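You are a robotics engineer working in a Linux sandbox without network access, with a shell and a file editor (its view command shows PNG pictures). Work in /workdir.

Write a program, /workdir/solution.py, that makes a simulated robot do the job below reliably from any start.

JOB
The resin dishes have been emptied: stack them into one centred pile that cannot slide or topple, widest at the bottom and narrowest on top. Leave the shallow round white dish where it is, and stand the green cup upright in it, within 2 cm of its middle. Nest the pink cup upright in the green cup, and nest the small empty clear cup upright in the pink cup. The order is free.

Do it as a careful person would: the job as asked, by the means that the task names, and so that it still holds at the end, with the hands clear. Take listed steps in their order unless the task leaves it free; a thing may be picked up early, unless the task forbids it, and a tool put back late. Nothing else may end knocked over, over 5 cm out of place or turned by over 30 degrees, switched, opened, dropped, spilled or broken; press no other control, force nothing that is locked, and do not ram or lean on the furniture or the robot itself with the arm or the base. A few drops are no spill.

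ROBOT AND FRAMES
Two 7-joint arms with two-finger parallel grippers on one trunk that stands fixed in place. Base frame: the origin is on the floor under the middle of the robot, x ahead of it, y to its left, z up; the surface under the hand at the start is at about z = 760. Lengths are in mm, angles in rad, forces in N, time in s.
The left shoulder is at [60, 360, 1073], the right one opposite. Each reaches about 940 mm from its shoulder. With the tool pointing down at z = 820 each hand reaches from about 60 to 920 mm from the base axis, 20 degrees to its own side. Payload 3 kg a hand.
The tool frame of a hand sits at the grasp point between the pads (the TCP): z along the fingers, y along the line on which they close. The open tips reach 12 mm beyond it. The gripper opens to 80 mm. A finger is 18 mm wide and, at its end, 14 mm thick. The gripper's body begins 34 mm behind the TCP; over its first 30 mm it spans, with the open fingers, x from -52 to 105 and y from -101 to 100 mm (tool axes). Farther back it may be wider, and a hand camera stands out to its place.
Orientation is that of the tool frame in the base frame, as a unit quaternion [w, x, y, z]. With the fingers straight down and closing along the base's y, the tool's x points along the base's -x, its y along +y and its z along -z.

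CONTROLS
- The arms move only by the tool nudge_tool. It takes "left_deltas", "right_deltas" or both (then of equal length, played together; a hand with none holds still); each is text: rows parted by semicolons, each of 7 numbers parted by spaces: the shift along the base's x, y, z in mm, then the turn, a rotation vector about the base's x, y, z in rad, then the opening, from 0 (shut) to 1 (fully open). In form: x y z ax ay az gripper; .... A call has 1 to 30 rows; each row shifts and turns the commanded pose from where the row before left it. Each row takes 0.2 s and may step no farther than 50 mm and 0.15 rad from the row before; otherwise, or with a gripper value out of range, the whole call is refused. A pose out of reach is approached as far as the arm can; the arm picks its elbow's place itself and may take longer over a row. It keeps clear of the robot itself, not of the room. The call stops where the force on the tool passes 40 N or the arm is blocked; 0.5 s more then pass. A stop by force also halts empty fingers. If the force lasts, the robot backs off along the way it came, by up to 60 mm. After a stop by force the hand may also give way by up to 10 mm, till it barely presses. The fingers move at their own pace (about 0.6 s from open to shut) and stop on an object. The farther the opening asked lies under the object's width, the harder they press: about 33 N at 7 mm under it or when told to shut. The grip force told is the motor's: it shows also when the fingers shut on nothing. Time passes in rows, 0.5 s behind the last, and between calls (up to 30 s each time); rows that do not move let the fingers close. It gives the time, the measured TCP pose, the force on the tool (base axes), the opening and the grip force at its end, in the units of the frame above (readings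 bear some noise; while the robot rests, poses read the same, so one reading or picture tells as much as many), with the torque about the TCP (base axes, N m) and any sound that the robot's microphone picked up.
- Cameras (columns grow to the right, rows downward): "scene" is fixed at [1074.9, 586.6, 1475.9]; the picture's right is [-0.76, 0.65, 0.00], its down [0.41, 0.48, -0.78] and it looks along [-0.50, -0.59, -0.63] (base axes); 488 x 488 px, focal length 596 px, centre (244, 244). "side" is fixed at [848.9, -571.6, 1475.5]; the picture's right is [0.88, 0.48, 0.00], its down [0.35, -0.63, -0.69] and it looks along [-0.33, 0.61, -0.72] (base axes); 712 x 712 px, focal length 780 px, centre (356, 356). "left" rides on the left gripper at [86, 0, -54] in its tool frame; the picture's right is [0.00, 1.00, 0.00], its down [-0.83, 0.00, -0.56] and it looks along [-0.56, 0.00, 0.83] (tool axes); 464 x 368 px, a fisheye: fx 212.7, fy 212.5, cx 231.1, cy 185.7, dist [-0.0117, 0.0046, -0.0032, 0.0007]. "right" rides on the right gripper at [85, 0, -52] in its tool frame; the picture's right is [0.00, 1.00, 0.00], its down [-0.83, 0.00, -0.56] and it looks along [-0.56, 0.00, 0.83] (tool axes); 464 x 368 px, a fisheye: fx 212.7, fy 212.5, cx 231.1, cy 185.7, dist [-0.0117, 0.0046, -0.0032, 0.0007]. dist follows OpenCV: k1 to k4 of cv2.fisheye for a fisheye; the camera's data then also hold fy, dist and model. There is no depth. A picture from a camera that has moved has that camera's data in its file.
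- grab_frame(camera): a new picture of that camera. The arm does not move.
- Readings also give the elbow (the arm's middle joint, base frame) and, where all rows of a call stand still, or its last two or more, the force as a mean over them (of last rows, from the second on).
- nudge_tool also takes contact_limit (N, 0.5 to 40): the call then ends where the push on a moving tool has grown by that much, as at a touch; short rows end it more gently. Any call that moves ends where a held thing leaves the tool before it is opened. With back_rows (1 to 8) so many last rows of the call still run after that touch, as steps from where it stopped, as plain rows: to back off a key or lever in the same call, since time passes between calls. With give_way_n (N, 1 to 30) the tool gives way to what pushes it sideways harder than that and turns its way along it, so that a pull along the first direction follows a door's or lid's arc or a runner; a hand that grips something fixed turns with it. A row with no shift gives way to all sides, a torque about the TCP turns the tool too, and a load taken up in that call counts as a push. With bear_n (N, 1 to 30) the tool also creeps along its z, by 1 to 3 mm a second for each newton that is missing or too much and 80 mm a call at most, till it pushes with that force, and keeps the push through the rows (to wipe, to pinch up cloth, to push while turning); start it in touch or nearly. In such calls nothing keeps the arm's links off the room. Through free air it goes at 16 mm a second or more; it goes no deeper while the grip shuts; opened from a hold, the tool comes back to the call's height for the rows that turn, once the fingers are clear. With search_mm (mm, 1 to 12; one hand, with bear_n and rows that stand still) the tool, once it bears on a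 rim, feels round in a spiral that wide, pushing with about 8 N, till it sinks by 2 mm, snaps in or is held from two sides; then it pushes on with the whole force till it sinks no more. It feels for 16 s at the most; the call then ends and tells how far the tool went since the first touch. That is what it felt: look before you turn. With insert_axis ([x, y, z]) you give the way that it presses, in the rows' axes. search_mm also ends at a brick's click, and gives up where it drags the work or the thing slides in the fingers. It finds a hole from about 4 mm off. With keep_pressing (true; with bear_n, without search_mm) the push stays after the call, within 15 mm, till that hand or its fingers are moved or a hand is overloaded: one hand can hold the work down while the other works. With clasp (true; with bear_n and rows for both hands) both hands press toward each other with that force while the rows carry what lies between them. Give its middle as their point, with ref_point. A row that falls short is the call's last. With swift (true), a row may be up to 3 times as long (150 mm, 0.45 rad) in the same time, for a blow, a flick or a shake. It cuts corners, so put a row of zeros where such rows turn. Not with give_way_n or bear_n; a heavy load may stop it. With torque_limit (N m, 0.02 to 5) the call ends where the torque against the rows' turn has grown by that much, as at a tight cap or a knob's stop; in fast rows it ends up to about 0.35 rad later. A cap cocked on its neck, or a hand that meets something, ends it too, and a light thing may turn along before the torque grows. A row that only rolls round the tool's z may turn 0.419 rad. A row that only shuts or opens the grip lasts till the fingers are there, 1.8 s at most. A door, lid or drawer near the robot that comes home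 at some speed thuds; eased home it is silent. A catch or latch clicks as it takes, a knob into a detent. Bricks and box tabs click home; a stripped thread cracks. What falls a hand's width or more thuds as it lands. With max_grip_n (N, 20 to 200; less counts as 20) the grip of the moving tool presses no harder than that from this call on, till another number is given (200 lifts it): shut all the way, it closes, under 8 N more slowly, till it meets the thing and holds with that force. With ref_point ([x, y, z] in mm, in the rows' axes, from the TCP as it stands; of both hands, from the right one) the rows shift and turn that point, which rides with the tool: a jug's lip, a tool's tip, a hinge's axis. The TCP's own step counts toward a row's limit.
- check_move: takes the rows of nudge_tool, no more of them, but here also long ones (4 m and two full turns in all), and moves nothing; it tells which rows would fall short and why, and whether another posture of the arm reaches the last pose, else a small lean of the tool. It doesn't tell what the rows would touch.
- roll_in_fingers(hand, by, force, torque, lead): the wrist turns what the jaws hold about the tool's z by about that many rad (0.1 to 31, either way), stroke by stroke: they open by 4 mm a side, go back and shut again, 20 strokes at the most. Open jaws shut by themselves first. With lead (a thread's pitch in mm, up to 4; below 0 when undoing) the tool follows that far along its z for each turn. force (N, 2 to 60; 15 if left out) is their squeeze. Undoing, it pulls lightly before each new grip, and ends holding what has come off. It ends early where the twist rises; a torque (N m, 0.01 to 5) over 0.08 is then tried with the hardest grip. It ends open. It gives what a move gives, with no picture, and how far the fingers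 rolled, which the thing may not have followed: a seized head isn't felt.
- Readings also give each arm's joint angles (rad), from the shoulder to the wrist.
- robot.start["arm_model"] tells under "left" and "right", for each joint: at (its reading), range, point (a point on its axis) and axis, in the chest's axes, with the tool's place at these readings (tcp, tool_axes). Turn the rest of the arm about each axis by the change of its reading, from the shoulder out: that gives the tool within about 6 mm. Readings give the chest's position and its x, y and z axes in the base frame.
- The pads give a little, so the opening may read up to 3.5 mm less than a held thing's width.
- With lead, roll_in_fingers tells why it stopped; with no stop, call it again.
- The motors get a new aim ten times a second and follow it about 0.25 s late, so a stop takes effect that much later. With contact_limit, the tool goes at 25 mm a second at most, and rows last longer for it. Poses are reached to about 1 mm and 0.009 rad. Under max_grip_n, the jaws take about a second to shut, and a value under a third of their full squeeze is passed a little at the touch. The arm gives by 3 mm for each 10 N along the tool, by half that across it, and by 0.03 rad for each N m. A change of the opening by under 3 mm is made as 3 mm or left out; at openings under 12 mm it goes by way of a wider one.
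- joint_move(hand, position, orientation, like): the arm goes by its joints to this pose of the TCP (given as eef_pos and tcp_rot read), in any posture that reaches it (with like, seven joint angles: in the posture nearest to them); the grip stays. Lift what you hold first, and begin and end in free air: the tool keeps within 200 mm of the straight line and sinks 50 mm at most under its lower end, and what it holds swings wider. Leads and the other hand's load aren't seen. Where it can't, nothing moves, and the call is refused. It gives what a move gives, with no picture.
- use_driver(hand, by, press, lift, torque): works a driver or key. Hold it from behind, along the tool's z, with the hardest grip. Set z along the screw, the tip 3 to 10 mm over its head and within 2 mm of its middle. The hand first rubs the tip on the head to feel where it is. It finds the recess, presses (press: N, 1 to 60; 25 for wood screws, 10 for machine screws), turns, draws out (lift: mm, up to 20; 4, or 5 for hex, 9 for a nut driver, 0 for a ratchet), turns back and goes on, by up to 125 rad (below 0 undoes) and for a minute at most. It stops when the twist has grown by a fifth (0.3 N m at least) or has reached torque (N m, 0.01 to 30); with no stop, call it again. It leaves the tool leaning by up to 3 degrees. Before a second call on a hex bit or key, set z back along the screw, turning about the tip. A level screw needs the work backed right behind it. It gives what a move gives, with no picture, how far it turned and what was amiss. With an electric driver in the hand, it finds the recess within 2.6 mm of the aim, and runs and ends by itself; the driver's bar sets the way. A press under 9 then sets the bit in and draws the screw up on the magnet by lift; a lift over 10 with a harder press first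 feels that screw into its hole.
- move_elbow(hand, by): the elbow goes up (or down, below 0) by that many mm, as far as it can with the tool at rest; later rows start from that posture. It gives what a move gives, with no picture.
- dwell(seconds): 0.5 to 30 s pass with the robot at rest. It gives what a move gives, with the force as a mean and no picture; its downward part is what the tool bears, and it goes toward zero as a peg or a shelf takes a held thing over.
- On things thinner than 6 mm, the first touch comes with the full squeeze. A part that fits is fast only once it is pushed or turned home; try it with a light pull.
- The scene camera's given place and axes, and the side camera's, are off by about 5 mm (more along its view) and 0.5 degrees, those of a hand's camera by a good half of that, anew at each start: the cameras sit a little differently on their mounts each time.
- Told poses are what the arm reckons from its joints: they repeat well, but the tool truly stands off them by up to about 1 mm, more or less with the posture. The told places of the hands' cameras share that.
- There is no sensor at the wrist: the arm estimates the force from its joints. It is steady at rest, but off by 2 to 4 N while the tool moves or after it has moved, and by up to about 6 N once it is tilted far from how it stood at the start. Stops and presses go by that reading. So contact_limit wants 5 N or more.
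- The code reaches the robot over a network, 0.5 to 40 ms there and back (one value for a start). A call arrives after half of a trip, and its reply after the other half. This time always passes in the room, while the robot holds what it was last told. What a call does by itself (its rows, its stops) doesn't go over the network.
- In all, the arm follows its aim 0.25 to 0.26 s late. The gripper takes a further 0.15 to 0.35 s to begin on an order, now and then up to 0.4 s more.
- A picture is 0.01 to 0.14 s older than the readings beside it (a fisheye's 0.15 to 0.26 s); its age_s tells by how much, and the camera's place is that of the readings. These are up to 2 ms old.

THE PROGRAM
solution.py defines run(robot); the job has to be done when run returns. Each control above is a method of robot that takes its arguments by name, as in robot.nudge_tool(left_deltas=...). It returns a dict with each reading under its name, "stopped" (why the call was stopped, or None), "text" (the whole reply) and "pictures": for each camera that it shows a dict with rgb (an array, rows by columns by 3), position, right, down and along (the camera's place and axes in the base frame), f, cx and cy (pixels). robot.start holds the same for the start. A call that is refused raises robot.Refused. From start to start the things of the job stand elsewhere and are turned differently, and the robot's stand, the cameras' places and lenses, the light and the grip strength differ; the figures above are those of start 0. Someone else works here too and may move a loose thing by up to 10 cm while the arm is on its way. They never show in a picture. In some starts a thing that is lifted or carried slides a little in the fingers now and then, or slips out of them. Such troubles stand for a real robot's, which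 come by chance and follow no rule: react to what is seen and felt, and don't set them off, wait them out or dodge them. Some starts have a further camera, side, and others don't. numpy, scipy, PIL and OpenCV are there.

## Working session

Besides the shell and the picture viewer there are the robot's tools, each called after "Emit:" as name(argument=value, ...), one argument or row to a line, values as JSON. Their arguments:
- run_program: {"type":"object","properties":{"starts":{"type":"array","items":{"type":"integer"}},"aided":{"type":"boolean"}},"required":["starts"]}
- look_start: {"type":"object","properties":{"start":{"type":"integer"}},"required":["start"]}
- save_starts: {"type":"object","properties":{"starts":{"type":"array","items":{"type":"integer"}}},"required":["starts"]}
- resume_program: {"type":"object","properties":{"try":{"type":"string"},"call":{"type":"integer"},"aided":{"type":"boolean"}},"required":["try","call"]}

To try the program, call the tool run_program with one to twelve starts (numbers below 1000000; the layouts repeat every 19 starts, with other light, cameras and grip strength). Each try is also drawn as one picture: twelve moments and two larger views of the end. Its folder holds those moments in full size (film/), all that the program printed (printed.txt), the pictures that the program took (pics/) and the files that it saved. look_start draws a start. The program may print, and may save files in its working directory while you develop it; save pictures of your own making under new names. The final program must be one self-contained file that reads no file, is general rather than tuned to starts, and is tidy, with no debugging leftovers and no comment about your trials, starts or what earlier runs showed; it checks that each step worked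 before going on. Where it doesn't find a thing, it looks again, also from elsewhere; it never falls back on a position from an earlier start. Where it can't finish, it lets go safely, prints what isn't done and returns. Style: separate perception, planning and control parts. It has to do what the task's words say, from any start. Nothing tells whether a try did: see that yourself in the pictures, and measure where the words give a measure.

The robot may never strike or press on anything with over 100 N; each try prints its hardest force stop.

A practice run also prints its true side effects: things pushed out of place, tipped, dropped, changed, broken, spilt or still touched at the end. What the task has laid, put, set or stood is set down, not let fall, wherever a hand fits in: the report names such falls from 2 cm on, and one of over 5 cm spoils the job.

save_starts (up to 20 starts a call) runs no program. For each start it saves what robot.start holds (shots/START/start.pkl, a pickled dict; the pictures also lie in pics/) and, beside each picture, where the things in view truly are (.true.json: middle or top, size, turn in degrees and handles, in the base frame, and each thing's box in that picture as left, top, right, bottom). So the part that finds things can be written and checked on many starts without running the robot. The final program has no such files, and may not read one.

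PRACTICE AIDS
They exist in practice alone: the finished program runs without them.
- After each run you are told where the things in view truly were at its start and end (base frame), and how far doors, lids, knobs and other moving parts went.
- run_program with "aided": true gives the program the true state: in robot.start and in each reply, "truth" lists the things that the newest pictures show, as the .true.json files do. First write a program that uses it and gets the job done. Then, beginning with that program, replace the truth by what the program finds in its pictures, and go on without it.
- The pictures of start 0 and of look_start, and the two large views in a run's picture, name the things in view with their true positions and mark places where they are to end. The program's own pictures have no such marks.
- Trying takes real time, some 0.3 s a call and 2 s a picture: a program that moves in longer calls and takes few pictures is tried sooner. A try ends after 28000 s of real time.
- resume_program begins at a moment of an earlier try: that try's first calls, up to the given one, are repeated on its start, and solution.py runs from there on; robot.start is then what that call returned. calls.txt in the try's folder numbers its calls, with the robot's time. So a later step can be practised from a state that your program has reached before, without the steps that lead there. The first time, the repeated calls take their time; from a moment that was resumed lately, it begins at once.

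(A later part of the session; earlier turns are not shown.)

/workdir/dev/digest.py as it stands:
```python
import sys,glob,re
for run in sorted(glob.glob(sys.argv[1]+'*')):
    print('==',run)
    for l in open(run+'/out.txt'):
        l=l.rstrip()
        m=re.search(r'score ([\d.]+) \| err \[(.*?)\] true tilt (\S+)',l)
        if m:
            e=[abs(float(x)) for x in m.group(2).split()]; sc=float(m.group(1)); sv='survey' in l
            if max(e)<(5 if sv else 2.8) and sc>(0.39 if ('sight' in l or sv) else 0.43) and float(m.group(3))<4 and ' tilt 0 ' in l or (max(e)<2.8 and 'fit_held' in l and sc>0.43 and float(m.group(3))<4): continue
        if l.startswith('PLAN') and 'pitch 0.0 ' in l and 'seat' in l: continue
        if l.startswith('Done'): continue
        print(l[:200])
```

Emit:
run_program(
  starts=[12,22,23,24,25,27,29,30,32,33,34,35],
  aided=true,
)

```text
start 12: the program ran to its end; ended at 116 s after 94 calls; force stops 0; side effects: none; picture: runs/011_start12/film.png
truly, at the start (base frame, mm): green silicone cup middle [615.0, -314.0, 788.0], turned 51.0 degrees; coaster mould middle [606.0, -46.0, 768.0], turned -9.0 degrees; pink silicone cup middle [724.0, 82.0, 788.0], turned 173.0 degrees; spare cup middle [738.0, 276.0, 793.0], turned 144.0 degrees; charm mould right edge middle [945.0, -193.0, 762.0], turned to -0.0 degrees (shut 0.0, open 80.0); charm mould middle [945.0, -130.0, 764.0], turned -90.0 degrees
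truly, at the end (base frame, mm): green silicone cup middle [606.0, -45.0, 792.0], turned 82.0 degrees; coaster mould middle [606.0, -46.0, 768.0], turned -9.0 degrees; pink silicone cup middle [607.0, -45.0, 816.0], turned 155.0 degrees; spare cup middle [606.0, -45.0, 829.0], turned 114.0 degrees; silver key clip middle [655.0, -711.0, 762.0], turned -90.0 degrees; brass key clip middle [645.0, -756.0, 762.0], turned -90.0 degrees
truly, parts that move: charm mould right edge turns from 0 (shut) to 80 (open) degrees: -0 at the start, -0 to -0 on the way, -0 at the end; kitchen scale tare button slides from 0 (shut) to 2 (open) mm: -0 at the start, -0 to -0 on the way, -0 at the end; letter mould left edge turns from 0 (shut) to 80 (open) degrees: 0 at the start, 0 to 0 on the way, 0 at the end; letter mould right edge turns from 0 (shut) to 80 (open) degrees: 0 at the start, 0 to 0 on the way, 0 at the end; charm mould left edge turns from 0 (shut) to 80 (open) degrees: 0 at the start, 0 to 0 on the way, 0 at the end; timer dial turns from 0 (shut) to 355 (open) degrees: 0 at the start, 0 to 0 on the way, 0 at the end
Done: the green, pink and clear cups are nested in the white dish.

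start 22: the program ran to its end; ended at 115 s after 90 calls; force stops 0; side effects: none; picture: runs/011_start22/film.png
truly, at the start (base frame, mm): green silicone cup middle [645.0, -314.0, 788.0], turned 178.0 degrees; coaster mould middle [679.0, -74.0, 768.0], turned 4.0 degrees; pink silicone cup middle [563.0, 20.0, 788.0], turned 180.0 degrees; spare cup middle [716.0, 244.0, 793.0], turned -146.0 degrees; kitchen scale tare button middle [809.0, 315.0, 779.0], slid to -0.0 (shut 0.0, open 2.0)
truly, at the end (base frame, mm): green silicone cup middle [680.0, -75.0, 792.0], turned -161.0 degrees; coaster mould middle [679.0, -74.0, 768.0], turned 4.0 degrees; pink silicone cup middle [681.0, -75.0, 815.0], turned 174.0 degrees; spare cup middle [680.0, -75.0, 828.0], turned -165.0 degrees; stir stick middle [634.0, 632.0, 761.0], turned -94.0 degrees; silver key clip middle [605.0, -711.0, 762.0], turned -90.0 degrees; brass key clip middle [595.0, -756.0, 762.0], turned -90.0 degrees; art brush middle [795.0, -590.0, 765.0], turned -88.0 degrees; kitchen scale tare button middle [809.0, 315.0, 779.0], slid to -0.0 (shut 0.0, open 2.0); sanding block middle [750.0, -735.0, 775.0], turned 0.0 degrees
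truly, parts that move: kitchen scale tare button slides from 0 (shut) to 2 (open) mm: -0 at the start, -0 to -0 on the way, -0 at the end; letter mould left edge turns from 0 (shut) to 80 (open) degrees: 0 at the start, 0 to 0 on the way, 0 at the end; letter mould right edge turns from 0 (shut) to 80 (open) degrees: 0 at the start, 0 to 0 on the way, 0 at the end; charm mould right edge turns from 0 (shut) to 80 (open) degrees: -0 at the start, -0 to -0 on the way, -0 at the end; charm mould left edge turns from 0 (shut) to 80 (open) degrees: 0 at the start, 0 to 0 on the way, 0 at the end; timer dial turns from 0 (shut) to 355 (open) degrees: 0 at the start, 0 to 0 on the way, 0 at the end
Done: the green, pink and clear cups are nested in the white dish.

start 23: the program ran to its end; ended at 126 s after 93 calls; force stops 0; side effects: none; picture: runs/011_start23/film.png
truly, at the start (base frame, mm): green silicone cup middle [570.0, -95.0, 788.0], turned -86.0 degrees; coaster mould middle [631.0, -240.0, 768.0], turned 74.0 degrees; pink silicone cup middle [593.0, 281.0, 788.0], turned -174.0 degrees; spare cup middle [545.0, 111.0, 793.0], turned -115.0 degrees; kitchen scale tare button middle [809.0, 365.0, 779.0], slid to -0.0 (shut 0.0, open 2.0); letter mould left edge middle [893.0, 216.0, 765.0], turned to 0.0 degrees (shut 0.0, open 80.0)
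truly, at the end (base frame, mm): green silicone cup middle [632.0, -241.0, 792.0], turned -107.0 degrees; coaster mould middle [631.0, -240.0, 768.0], turned 74.0 degrees; pink silicone cup middle [633.0, -241.0, 816.0], turned 148.0 degrees; spare cup middle [632.0, -241.0, 828.0], turned -145.0 degrees; silver key clip middle [605.0, -661.0, 762.0], turned -90.0 degrees; brass key clip middle [595.0, -706.0, 762.0], turned -90.0 degrees; stir stick middle [634.0, 682.0, 761.0], turned -94.0 degrees; stir stick middle [666.0, 690.0, 761.0], turned -89.0 degrees; timer dial middle [565.0, 790.0, 808.0], turned to 0.0 degrees (shut 0.0, open 355.0); stir stick middle [698.0, 682.0, 761.0], turned -92.0 degrees; kitchen timer middle [565.0, 790.0, 777.0], turned -90.0 degrees; art brush middle [795.0, -540.0, 765.0], turned -88.0 degrees; oval flag charm middle [732.0, -791.0, 912.0], turned -90.0 degrees; sanding block middle [750.0, -685.0, 775.0], turned 0.0 degrees; kitchen scale tare button middle [809.0, 365.0, 779.0], slid to -0.0 (shut 0.0, open 2.0); key ring middle [619.0, -801.0, 766.0], turned -90.0 degrees
truly, parts that move: kitchen scale tare button slides from 0 (shut) to 2 (open) mm: -0 at the start, -0 to -0 on the way, -0 at the end; letter mould left edge turns from 0 (shut) to 80 (open) degrees: 0 at the start, 0 to 0 on the way, 0 at the end; letter mould right edge turns from 0 (shut) to 80 (open) degrees: 0 at the start, 0 to 0 on the way, 0 at the end; charm mould left edge turns from 0 (shut) to 80 (open) degrees: 0 at the start, 0 to 0 on the way, 0 at the end; charm mould right edge turns from 0 (shut) to 80 (open) degrees: -0 at the start, -0 to -0 on the way, -0 at the end; timer dial turns from 0 (shut) to 355 (open) degrees: 0 at the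 start, 0 to 0 on the way, 0 at the end
Done: the green, pink and clear cups are nested in the white dish.

start 24: the program ran to its end; ended at 112 s after 86 calls; force stops 0; side effects: none; picture: runs/011_start24/film.png
truly, at the start (base frame, mm): green silicone cup middle [695.0, -316.0, 788.0], turned -112.0 degrees; coaster mould middle [541.0, 5.0, 768.0], turned 26.0 degrees; pink silicone cup middle [505.0, 160.0, 788.0], turned 4.0 degrees; spare cup middle [646.0, 235.0, 793.0], turned -124.0 degrees; kitchen scale tare button middle [759.0, 315.0, 779.0], slid to -0.0 (shut 0.0, open 2.0); letter mould left edge middle [843.0, 166.0, 765.0], turned to 0.0 degrees (shut 0.0, open 80.0); letter mould middle [845.0, 100.0, 765.0], turned -90.0 degrees; resin l letter middle [819.0, 26.0, 766.0], turned -90.0 degrees; kitchen scale middle [845.0, 370.0, 769.0], turned -90.0 degrees; letter mould right edge middle [844.0, 32.0, 765.0], turned to 0.0 degrees (shut 0.0, open 80.0); lid middle [1020.0, 270.0, 903.0], turned -90.0 degrees; charm mould right edge middle [845.0, -193.0, 762.0], turned to -0.0 degrees (shut 0.0, open 80.0); charm mould middle [845.0, -130.0, 764.0], turned -90.0 degrees; block mould middle [880.0, -285.0, 773.0], turned -86.0 degrees; white resin blank middle [873.0, -168.0, 765.0], turned -90.0 degrees; alcohol bottle middle [1020.0, 270.0, 834.0], turned -90.0 degrees
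truly, at the end (base frame, mm): green silicone cup middle [542.0, 4.0, 792.0], turned -71.0 degrees; coaster mould middle [541.0, 5.0, 768.0], turned 26.0 degrees; pink silicone cup middle [542.0, 4.0, 816.0], turned -38.0 degrees; spare cup middle [543.0, 4.0, 829.0], turned -154.0 degrees; stir stick middle [584.0, 632.0, 761.0], turned -94.0 degrees; stir stick middle [616.0, 640.0, 761.0], turned -89.0 degrees; timer dial middle [515.0, 740.0, 808.0], turned to 0.0 degrees (shut 0.0, open 355.0); stir stick middle [648.0, 632.0, 761.0], turned -92.0 degrees; silver key clip middle [555.0, -711.0, 762.0], turned -90.0 degrees; kitchen timer middle [515.0, 740.0, 777.0], turned -90.0 degrees; stir stick middle [680.0, 640.0, 761.0], turned -87.0 degrees; brass key clip middle [545.0, -756.0, 762.0], turned -90.0 degrees; art brush middle [745.0, -590.0, 765.0], turned -88.0 degrees; kitchen scale tare button middle [759.0, 315.0, 779.0], slid to -0.0 (shut 0.0, open 2.0); sanding block middle [700.0, -735.0, 775.0], turned 0.0 degrees; oval flag charm middle [682.0, -841.0, 912.0], turned -90.0 degrees
truly, parts that move: kitchen scale tare button slides from 0 (shut) to 2 (open) mm: -0 at the start, -0 to -0 on the way, -0 at the end; letter mould left edge turns from 0 (shut) to 80 (open) degrees: 0 at the start, 0 to 0 on the way, 0 at the end; letter mould right edge turns from 0 (shut) to 80 (open) degrees: 0 at the start, 0 to 0 on the way, 0 at the end; charm mould right edge turns from 0 (shut) to 80 (open) degrees: -0 at the start, -0 to -0 on the way, -0 at the end; charm mould left edge turns from 0 (shut) to 80 (open) degrees: 0 at the start, 0 to 0 on the way, 0 at the end; timer dial turns from 0 (shut) to 355 (open) degrees: 0 at the start, 0 to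 0 on the way, 0 at the end
Done: the green, pink and clear cups are nested in the white dish.

start 25: the program ran to its end; ended at 110 s after 87 calls; force stops 0; side effects: none; picture: runs/011_start25/film.png
truly, at the start (base frame, mm): green silicone cup middle [593.0, -255.0, 788.0], turned -105.0 degrees; coaster mould middle [615.0, -101.0, 768.0], turned -76.0 degrees; pink silicone cup middle [803.0, -15.0, 788.0], turned 17.0 degrees; spare cup middle [601.0, 262.0, 793.0], turned 73.0 degrees; resin l letter middle [919.0, 126.0, 766.0], turned -90.0 degrees; letter mould right edge middle [944.0, 132.0, 765.0], turned to 0.0 degrees (shut 0.0, open 80.0); letter mould middle [945.0, 200.0, 765.0], turned -90.0 degrees; letter mould left edge middle [943.0, 266.0, 765.0], turned to 0.0 degrees (shut 0.0, open 80.0); kitchen scale tare button middle [859.0, 415.0, 779.0], slid to -0.0 (shut 0.0, open 2.0); charm mould left edge middle [945.0, 32.0, 762.0], turned to 0.0 degrees (shut 0.0, open 80.0); round flag charm middle [972.0, 12.0, 765.0], turned -90.0 degrees; charm mould middle [945.0, -30.0, 764.0], turned -90.0 degrees
truly, at the end (base frame, mm): green silicone cup middle [615.0, -101.0, 792.0], turned -96.0 degrees; coaster mould middle [615.0, -101.0, 768.0], turned -76.0 degrees; pink silicone cup middle [615.0, -101.0, 816.0], turned 16.0 degrees; spare cup middle [615.0, -101.0, 829.0], turned 43.0 degrees; silver key clip middle [655.0, -611.0, 762.0], turned -90.0 degrees; brass key clip middle [645.0, -656.0, 762.0], turned -90.0 degrees; key ring middle [614.0, -745.0, 766.0], turned 10.0 degrees; key ring middle [614.0, -774.0, 766.0], turned 35.0 degrees; key ring middle [669.0, -751.0, 766.0], turned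 -90.0 degrees; stir stick middle [684.0, 732.0, 761.0], turned -94.0 degrees; key ring middle [642.0, -774.0, 766.0], turned -65.0 degrees; sanding block middle [800.0, -635.0, 775.0], turned 0.0 degrees; fittings tray middle [645.0, -790.0, 768.0], turned -90.0 degrees; stir stick middle [716.0, 740.0, 761.0], turned -89.0 degrees; key ring middle [671.0, -785.0, 766.0], turned -50.0 degrees; timer dial middle [615.0, 840.0, 808.0], turned to 0.0 degrees (shut 0.0, open 355.0)
truly, parts that move: letter mould right edge turns from 0 (shut) to 80 (open) degrees: 0 at the start, 0 to 0 on the way, 0 at the end; letter mould left edge turns from 0 (shut) to 80 (open) degrees: 0 at the start, 0 to 0 on the way, 0 at the end; kitchen scale tare button slides from 0 (shut) to 2 (open) mm: -0 at the start, -0 to -0 on the way, -0 at the end; charm mould left edge turns from 0 (shut) to 80 (open) degrees: 0 at the start, 0 to 0 on the way, 0 at the end; charm mould right edge turns from 0 (shut) to 80 (open) degrees: -0 at the start, -0 to -0 on the way, -0 at the end; timer dial turns from 0 (shut) to 355 (open) degrees: 0 at the start, 0 to 0 on the way, 0 at the end
Done: the green, pink and clear cups are nested in the white dish.

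start 27: the program ran to its end; ended at 119 s after 88 calls; force stops 0; side effects: none; picture: runs/011_start27/film.png
truly, at the start (base frame, mm): green silicone cup middle [594.0, -442.0, 788.0], turned 53.0 degrees; coaster mould middle [717.0, -66.0, 768.0], turned 174.0 degrees; pink silicone cup middle [591.0, 56.0, 788.0], turned 137.0 degrees; spare cup middle [653.0, 185.0, 793.0], turned -29.0 degrees
truly, at the end (base frame, mm): green silicone cup middle [719.0, -66.0, 792.0], turned 83.0 degrees; coaster mould middle [717.0, -66.0, 768.0], turned 174.0 degrees; pink silicone cup middle [719.0, -66.0, 816.0], turned 116.0 degrees; spare cup middle [719.0, -65.0, 828.0], turned -37.0 degrees; silver key clip middle [555.0, -661.0, 762.0], turned -90.0 degrees; brass key clip middle [545.0, -706.0, 762.0], turned -90.0 degrees; art brush middle [745.0, -540.0, 765.0], turned -88.0 degrees; oval flag charm middle [682.0, -791.0, 912.0], turned -90.0 degrees; sanding block middle [700.0, -685.0, 775.0], turned 0.0 degrees; key ring middle [514.0, -795.0, 766.0], turned 10.0 degrees; key ring middle [541.0, -795.0, 766.0], turned -91.0 degrees; key ring middle [569.0, -801.0, 766.0], turned -90.0 degrees; rough glitter coaster middle [818.0, -505.0, 764.0], turned -90.0 degrees; key ring middle [514.0, -824.0, 766.0], turned 35.0 degrees; key ring middle [542.0, -824.0, 766.0], turned -65.0 degrees; key ring middle [571.0, -835.0, 766.0], turned -50.0 degrees
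truly, parts that move: letter mould left edge turns from 0 (shut) to 80 (open) degrees: 0 at the start, 0 to 0 on the way, 0 at the end; letter mould right edge turns from 0 (shut) to 80 (open) degrees: 0 at the start, 0 to 0 on the way, 0 at the end; charm mould left edge turns from 0 (shut) to 80 (open) degrees: 0 at the start, 0 to 0 on the way, 0 at the end; kitchen scale tare button slides from 0 (shut) to 2 (open) mm: -0 at the start, -0 to -0 on the way, -0 at the end; charm mould right edge turns from 0 (shut) to 80 (open) degrees: -0 at the start, -0 to -0 on the way, -0 at the end; silver key clip gate turns from 0 (shut) to 30 (open) degrees: -0 at the start, -0 to -0 on the way, -0 at the end; brass key clip gate turns from 0 (shut) to 30 (open) degrees: -0 at the start, -0 to -0 on the way, -0 at the end
Done: the green, pink and clear cups are nested in the white dish.

start 29: the program ran to its end; ended at 116 s after 89 calls; force stops 0; side effects: none; picture: runs/011_start29/film.png
truly, at the start (base frame, mm): green silicone cup middle [566.0, -311.0, 788.0], turned 26.0 degrees; coaster mould middle [590.0, -56.0, 768.0], turned 51.0 degrees; pink silicone cup middle [576.0, 85.0, 788.0], turned 152.0 degrees; spare cup middle [633.0, 291.0, 793.0], turned 178.0 degrees; kitchen scale tare button middle [759.0, 365.0, 779.0], slid to -0.0 (shut 0.0, open 2.0); art brush middle [745.0, -540.0, 765.0], turned -88.0 degrees; letter mould left edge middle [843.0, 216.0, 765.0], turned to 0.0 degrees (shut 0.0, open 80.0); rough glitter coaster middle [818.0, -505.0, 764.0], turned -90.0 degrees; silver key clip middle [555.0, -661.0, 762.0], turned -90.0 degrees; kitchen scale middle [845.0, 420.0, 769.0], turned -90.0 degrees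; letter mould middle [845.0, 150.0, 765.0], turned -90.0 degrees; resin l letter middle [819.0, 76.0, 766.0], turned -90.0 degrees; block mould middle [880.0, -235.0, 773.0], turned -86.0 degrees; letter mould right edge middle [844.0, 82.0, 765.0], turned to 0.0 degrees (shut 0.0, open 80.0); charm mould right edge middle [845.0, -143.0, 762.0], turned to -0.0 degrees (shut 0.0, open 80.0)
truly, at the end (base frame, mm): green silicone cup middle [591.0, -56.0, 792.0], turned 47.0 degrees; coaster mould middle [590.0, -56.0, 768.0], turned 51.0 degrees; pink silicone cup middle [591.0, -56.0, 817.0], turned 164.0 degrees; spare cup middle [592.0, -57.0, 829.0], turned 147.0 degrees; silver key clip middle [555.0, -661.0, 762.0], turned -90.0 degrees; brass key clip middle [545.0, -706.0, 762.0], turned -90.0 degrees; art brush middle [745.0, -540.0, 765.0], turned -88.0 degrees; kitchen scale tare button middle [759.0, 365.0, 779.0], slid to -0.0 (shut 0.0, open 2.0); oval flag charm middle [682.0, -791.0, 912.0], turned -90.0 degrees; sanding block middle [700.0, -685.0, 775.0], turned 0.0 degrees; key ring middle [514.0, -795.0, 766.0], turned 10.0 degrees; key ring middle [541.0, -795.0, 766.0], turned -91.0 degrees; key ring middle [569.0, -801.0, 766.0], turned -90.0 degrees; rough glitter coaster middle [818.0, -505.0, 764.0], turned -90.0 degrees; key ring middle [514.0, -824.0, 766.0], turned 35.0 degrees; key ring middle [542.0, -824.0, 766.0], turned -65.0 degrees
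truly, parts that move: kitchen scale tare button slides from 0 (shut) to 2 (open) mm: -0 at the start, -0 to -0 on the way, -0 at the end; letter mould left edge turns from 0 (shut) to 80 (open) degrees: 0 at the start, 0 to 0 on the way, 0 at the end; letter mould right edge turns from 0 (shut) to 80 (open) degrees: 0 at the start, 0 to 0 on the way, 0 at the end; charm mould right edge turns from 0 (shut) to 80 (open) degrees: -0 at the start, -0 to -0 on the way, -0 at the end; charm mould left edge turns from 0 (shut) to 80 (open) degrees: 0 at the start, 0 to 0 on the way, 0 at the end; timer dial turns from 0 (shut) to 355 (open) degrees: 0 at the start, 0 to 0 on the way, 0 at the end; silver key clip gate turns from 0 (shut) to 30 (open) degrees: -0 at the start, -0 to -0 on the way, -0 at the end
Done: the green, pink and clear cups are nested in the white dish.

start 30: the program ran to its end; ended at 115 s after 88 calls; force stops 0; side effects: none; picture: runs/011_start30/film.png
truly, at the start (base frame, mm): green silicone cup middle [615.0, -226.0, 788.0], turned -107.0 degrees; coaster mould middle [611.0, -74.0, 768.0], turned -65.0 degrees; pink silicone cup middle [822.0, -29.0, 788.0], turned 109.0 degrees; spare cup middle [748.0, 312.0, 793.0], turned 135.0 degrees
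truly, at the end (base frame, mm): green silicone cup middle [611.0, -75.0, 792.0], turned -86.0 degrees; coaster mould middle [611.0, -74.0, 768.0], turned -65.0 degrees; pink silicone cup middle [611.0, -75.0, 817.0], turned 110.0 degrees; spare cup middle [611.0, -75.0, 829.0], turned 89.0 degrees; silver key clip middle [655.0, -661.0, 762.0], turned -90.0 degrees; brass key clip middle [645.0, -706.0, 762.0], turned -90.0 degrees
truly, parts that move: kitchen scale tare button slides from 0 (shut) to 2 (open) mm: -0 at the start, -0 to -0 on the way, -0 at the end; letter mould left edge turns from 0 (shut) to 80 (open) degrees: 0 at the start, 0 to 0 on the way, 0 at the end; letter mould right edge turns from 0 (shut) to 80 (open) degrees: 0 at the start, 0 to 0 on the way, 0 at the end; charm mould right edge turns from 0 (shut) to 80 (open) degrees: -0 at the start, -0 to -0 on the way, -0 at the end; charm mould left edge turns from 0 (shut) to 80 (open) degrees: 0 at the start, 0 to 0 on the way, 0 at the end; timer dial turns from 0 (shut) to 355 (open) degrees: 0 at the start, 0 to 0 on the way, 0 at the end
Done: the green, pink and clear cups are nested in the white dish.

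start 32: the program ran to its end; ended at 126 s after 87 calls; force stops 0; side effects: none; picture: runs/011_start32/film.png
truly, at the start (base frame, mm): green silicone cup middle [660.0, -288.0, 788.0], turned 58.0 degrees; coaster mould middle [766.0, -75.0, 768.0], turned 6.0 degrees; pink silicone cup middle [760.0, 158.0, 788.0], turned -83.0 degrees; spare cup middle [704.0, 314.0, 793.0], turned -58.0 degrees; kitchen scale tare button middle [809.0, 365.0, 779.0], slid to -0.0 (shut 0.0, open 2.0); letter mould left edge middle [893.0, 216.0, 765.0], turned to 0.0 degrees (shut 0.0, open 80.0); resin l letter middle [869.0, 76.0, 766.0], turned -90.0 degrees; letter mould middle [895.0, 150.0, 765.0], turned -90.0 degrees; letter mould right edge middle [894.0, 82.0, 765.0], turned to 0.0 degrees (shut 0.0, open 80.0); kitchen scale middle [895.0, 420.0, 769.0], turned -90.0 degrees
truly, at the end (base frame, mm): green silicone cup middle [768.0, -75.0, 792.0], turned 68.0 degrees; coaster mould middle [766.0, -75.0, 768.0], turned 6.0 degrees; pink silicone cup middle [768.0, -75.0, 816.0], turned -133.0 degrees; spare cup middle [768.0, -75.0, 828.0], turned -88.0 degrees; silver key clip middle [605.0, -661.0, 762.0], turned -90.0 degrees; brass key clip middle [595.0, -706.0, 762.0], turned -90.0 degrees; stir stick middle [634.0, 682.0, 761.0], turned -94.0 degrees; stir stick middle [666.0, 690.0, 761.0], turned -89.0 degrees; timer dial middle [565.0, 790.0, 808.0], turned to 0.0 degrees (shut 0.0, open 355.0); stir stick middle [698.0, 682.0, 761.0], turned -92.0 degrees; kitchen timer middle [565.0, 790.0, 777.0], turned -90.0 degrees; art brush middle [795.0, -540.0, 765.0], turned -88.0 degrees; oval flag charm middle [732.0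, -791.0, 912.0], turned -90.0 degrees; stir stick middle [730.0, 690.0, 761.0], turned -87.0 degrees; sanding block middle [750.0, -685.0, 775.0], turned 0.0 degrees; kitchen scale tare button middle [809.0, 365.0, 779.0], slid to -0.0 (shut 0.0, open 2.0)
truly, parts that move: kitchen scale tare button slides from 0 (shut) to 2 (open) mm: -0 at the start, -0 to -0 on the way, -0 at the end; letter mould left edge turns from 0 (shut) to 80 (open) degrees: 0 at the start, 0 to 0 on the way, 0 at the end; letter mould right edge turns from 0 (shut) to 80 (open) degrees: 0 at the start, 0 to 0 on the way, 0 at the end; charm mould left edge turns from 0 (shut) to 80 (open) degrees: 0 at the start, 0 to 0 on the way, 0 at the end; charm mould right edge turns from 0 (shut) to 80 (open) degrees: -0 at the start, -0 to -0 on the way, -0 at the end; timer dial turns from 0 (shut) to 355 (open) degrees: 0 at the start, 0 to 0 on the way, 0 at the end
Done: the green, pink and clear cups are nested in the white dish.

start 33: the program ran to its end; ended at 118 s after 89 calls; force stops 0; side effects: none; picture: runs/011_start33/film.png
truly, at the start (base frame, mm): green silicone cup middle [726.0, -310.0, 788.0], turned -65.0 degrees; coaster mould middle [577.0, -79.0, 768.0], turned -173.0 degrees; pink silicone cup middle [758.0, 28.0, 788.0], turned -35.0 degrees; spare cup middle [582.0, 240.0, 793.0], turned -35.0 degrees; kitchen scale tare button middle [809.0, 315.0, 779.0], slid to -0.0 (shut 0.0, open 2.0)
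truly, at the end (base frame, mm): green silicone cup middle [578.0, -78.0, 792.0], turned -36.0 degrees; coaster mould middle [577.0, -79.0, 768.0], turned -173.0 degrees; pink silicone cup middle [578.0, -78.0, 816.0], turned -44.0 degrees; spare cup middle [578.0, -78.0, 829.0], turned -65.0 degrees; stir stick middle [634.0, 632.0, 761.0], turned -94.0 degrees; silver key clip middle [605.0, -711.0, 762.0], turned -90.0 degrees; brass key clip middle [595.0, -756.0, 762.0], turned -90.0 degrees; art brush middle [795.0, -590.0, 765.0], turned -88.0 degrees; kitchen scale tare button middle [809.0, 315.0, 779.0], slid to -0.0 (shut 0.0, open 2.0); sanding block middle [750.0, -735.0, 775.0], turned 0.0 degrees
truly, parts that move: kitchen scale tare button slides from 0 (shut) to 2 (open) mm: -0 at the start, -0 to -0 on the way, -0 at the end; letter mould left edge turns from 0 (shut) to 80 (open) degrees: 0 at the start, 0 to 0 on the way, 0 at the end; letter mould right edge turns from 0 (shut) to 80 (open) degrees: 0 at the start, 0 to 0 on the way, 0 at the end; charm mould right edge turns from 0 (shut) to 80 (open) degrees: -0 at the start, -0 to -0 on the way, -0 at the end; charm mould left edge turns from 0 (shut) to 80 (open) degrees: 0 at the start, 0 to 0 on the way, 0 at the end; timer dial turns from 0 (shut) to 355 (open) degrees: 0 at the start, 0 to 0 on the way, 0 at the end
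Done: the green, pink and clear cups are nested in the white dish.

start 34: the program ran to its end; ended at 115 s after 87 calls; force stops 0; side effects: none; picture: runs/011_start34/film.png
truly, at the start (base frame, mm): green silicone cup middle [749.0, -114.0, 788.0], turned -147.0 degrees; coaster mould middle [611.0, -160.0, 768.0], turned -21.0 degrees; pink silicone cup middle [778.0, 105.0, 788.0], turned -4.0 degrees; spare cup middle [662.0, 308.0, 793.0], turned -147.0 degrees; kitchen scale tare button middle [859.0, 315.0, 779.0], slid to -0.0 (shut 0.0, open 2.0); letter mould left edge middle [943.0, 166.0, 765.0], turned to 0.0 degrees (shut 0.0, open 80.0); charm mould right edge middle [945.0, -193.0, 762.0], turned to -0.0 degrees (shut 0.0, open 80.0); block mould middle [980.0, -285.0, 773.0], turned -86.0 degrees; letter mould middle [945.0, 100.0, 765.0], turned -90.0 degrees
truly, at the end (base frame, mm): green silicone cup middle [613.0, -161.0, 792.0], turned -147.0 degrees; coaster mould middle [611.0, -160.0, 768.0], turned -21.0 degrees; pink silicone cup middle [613.0, -161.0, 816.0], turned -21.0 degrees; spare cup middle [613.0, -161.0, 828.0], turned -177.0 degrees; timer dial middle [615.0, 740.0, 808.0], turned to 0.0 degrees (shut 0.0, open 355.0); stir stick middle [684.0, 632.0, 761.0], turned -94.0 degrees; kitchen timer middle [615.0, 740.0, 777.0], turned -90.0 degrees; stir stick middle [716.0, 640.0, 761.0], turned -89.0 degrees; silver key clip middle [655.0, -711.0, 762.0], turned -90.0 degrees; stir stick middle [748.0, 632.0, 761.0], turned -92.0 degrees; brass key clip middle [645.0, -756.0, 762.0], turned -90.0 degrees; stir stick middle [780.0, 640.0, 761.0], turned -87.0 degrees
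truly, parts that move: kitchen scale tare button slides from 0 (shut) to 2 (open) mm: -0 at the start, -0 to -0 on the way, -0 at the end; letter mould left edge turns from 0 (shut) to 80 (open) degrees: 0 at the start, 0 to 0 on the way, 0 at the end; charm mould right edge turns from 0 (shut) to 80 (open) degrees: -0 at the start, -0 to -0 on the way, -0 at the end; letter mould right edge turns from 0 (shut) to 80 (open) degrees: 0 at the start, 0 to 0 on the way, 0 at the end; charm mould left edge turns from 0 (shut) to 80 (open) degrees: 0 at the start, 0 to 0 on the way, 0 at the end; timer dial turns from 0 (shut) to 355 (open) degrees: 0 at the start, 0 to 0 on the way, 0 at the end
Done: the green, pink and clear cups are nested in the white dish.

start 35: the program ran to its end; ended at 116 s after 89 calls; force stops 0; side effects: none; picture: runs/011_start35/film.png
truly, at the start (base frame, mm): green silicone cup middle [495.0, -351.0, 788.0], turned -16.0 degrees; coaster mould middle [533.0, -139.0, 768.0], turned -164.0 degrees; pink silicone cup middle [534.0, 146.0, 788.0], turned 108.0 degrees; spare cup middle [701.0, 79.0, 793.0], turned -116.0 degrees; resin l letter middle [819.0, 77.0, 766.0], turned -90.0 degrees; letter mould right edge middle [844.0, 82.0, 765.0], turned to 0.0 degrees (shut 0.0, open 80.0)
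truly, at the end (base frame, mm): green silicone cup middle [534.0, -139.0, 792.0], turned 4.0 degrees; coaster mould middle [533.0, -139.0, 768.0], turned -165.0 degrees; pink silicone cup middle [534.0, -139.0, 816.0], turned 87.0 degrees; spare cup middle [533.0, -139.0, 828.0], turned -147.0 degrees; silver key clip middle [555.0, -661.0, 762.0], turned -90.0 degrees; stir stick middle [584.0, 682.0, 761.0], turned -94.0 degrees; brass key clip middle [545.0, -706.0, 762.0], turned -90.0 degrees; stir stick middle [616.0, 690.0, 761.0], turned -89.0 degrees; stir stick middle [648.0, 682.0, 761.0], turned -92.0 degrees; art brush middle [745.0, -540.0, 765.0], turned -88.0 degrees; kitchen scale tare button middle [759.0, 365.0, 779.0], slid to -0.0 (shut 0.0, open 2.0); oval flag charm middle [682.0, -791.0, 912.0], turned -90.0 degrees; sanding block middle [700.0, -685.0, 775.0], turned 0.0 degrees; kitchen timer middle [515.0, 790.0, 777.0], turned -90.0 degrees; key ring middle [514.0, -795.0, 766.0], turned 10.0 degrees; key ring middle [542.0, -795.0, 766.0], turned -91.0 degrees
truly, parts that move: letter mould right edge turns from 0 (shut) to 80 (open) degrees: 0 at the start, 0 to 0 on the way, 0 at the end; letter mould left edge turns from 0 (shut) to 80 (open) degrees: 0 at the start, 0 to 0 on the way, 0 at the end; charm mould left edge turns from 0 (shut) to 80 (open) degrees: 0 at the start, 0 to 0 on the way, 0 at the end; kitchen scale tare button slides from 0 (shut) to 2 (open) mm: -0 at the start, -0 to -0 on the way, -0 at the end; charm mould right edge turns from 0 (shut) to 80 (open) degrees: -0 at the start, -0 to -0 on the way, -0 at the end; timer dial turns from 0 (shut) to 355 (open) degrees: 0 at the start, 0 to 0 on the way, 0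 at the end; silver key clip gate turns from 0 (shut) to 30 (open) degrees: -0 at the start, -0 to -0 on the way, -0 at the end; brass key clip gate turns from 0 (shut) to 30 (open) degrees: -0 at the start, -0 to -0 on the way, -0 at the end
Done: the green, pink and clear cups are nested in the white dish.
```

```bash
cd /workdir && python3 dev/digest.py runs/011_ | grep -v '^END\|^PLAN'; cp -r src src_v1
```

```text
== runs/011_start12
  #30 t38.6 fit_standing sight_support white dish [605.3 -45.8 768.5] tilt 0 score 0.39 | err [-0.7  0.2  0.5] true tilt 0 (0.1s)
== runs/011_start22
== runs/011_start23
  #26 t32.3 fit_standing sight_support white dish [ 631.7 -240.8  768.5] tilt 0 score 0.39 | err [ 0.7 -0.8  0.5] true tilt 0 (0.1s)
== runs/011_start24
== runs/011_start25
  #4 t3.3 locate survey white dish [615.6 -95.2 768.5] tilt 0 score 0.43 | err [0.6 5.8 0.5] true tilt 0 (1.8s)
== runs/011_start27
  #45 t63.0 STOP set_fingers<take_hold<pick<transfer: stopped in row 2 (right hand): the held thing left the tool; the commanded pose is now the measured one
== runs/011_start29
  #55 t72.6 STOP follow<set_down<transfer<advance: stopped in row 7 (left hand): the force on the tool changed by as much as was asked; the commanded pose now lies on the row's line, as far along as t
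== runs/011_start30
== runs/011_start32
  #86 t112.7 locate inspect clear cup [768.4 -76.3 826.5] tilt 0 score 0.43 | err [ 0.4 -1.3 -1.5] true tilt 0 (9.7s)
== runs/011_start33
  #46 t63.4 STOP set_fingers<take_hold<pick<transfer: stopped in row 2 (left hand): the held thing left the tool; the commanded pose is now the measured one
== runs/011_start34
  #9 t14.2 locate inspect white dish [ 611.6 -161.1  768.5] tilt 0 score 0.43 | err [ 0.6 -1.1  0.5] true tilt 0 (0.2s)
  #26 t32.5 fit_standing sight_support white dish [ 611.8 -160.1  768.5] tilt 0 score 0.39 | err [ 0.8 -0.1  0.5] true tilt 0 (0.1s)
== runs/011_start35
```

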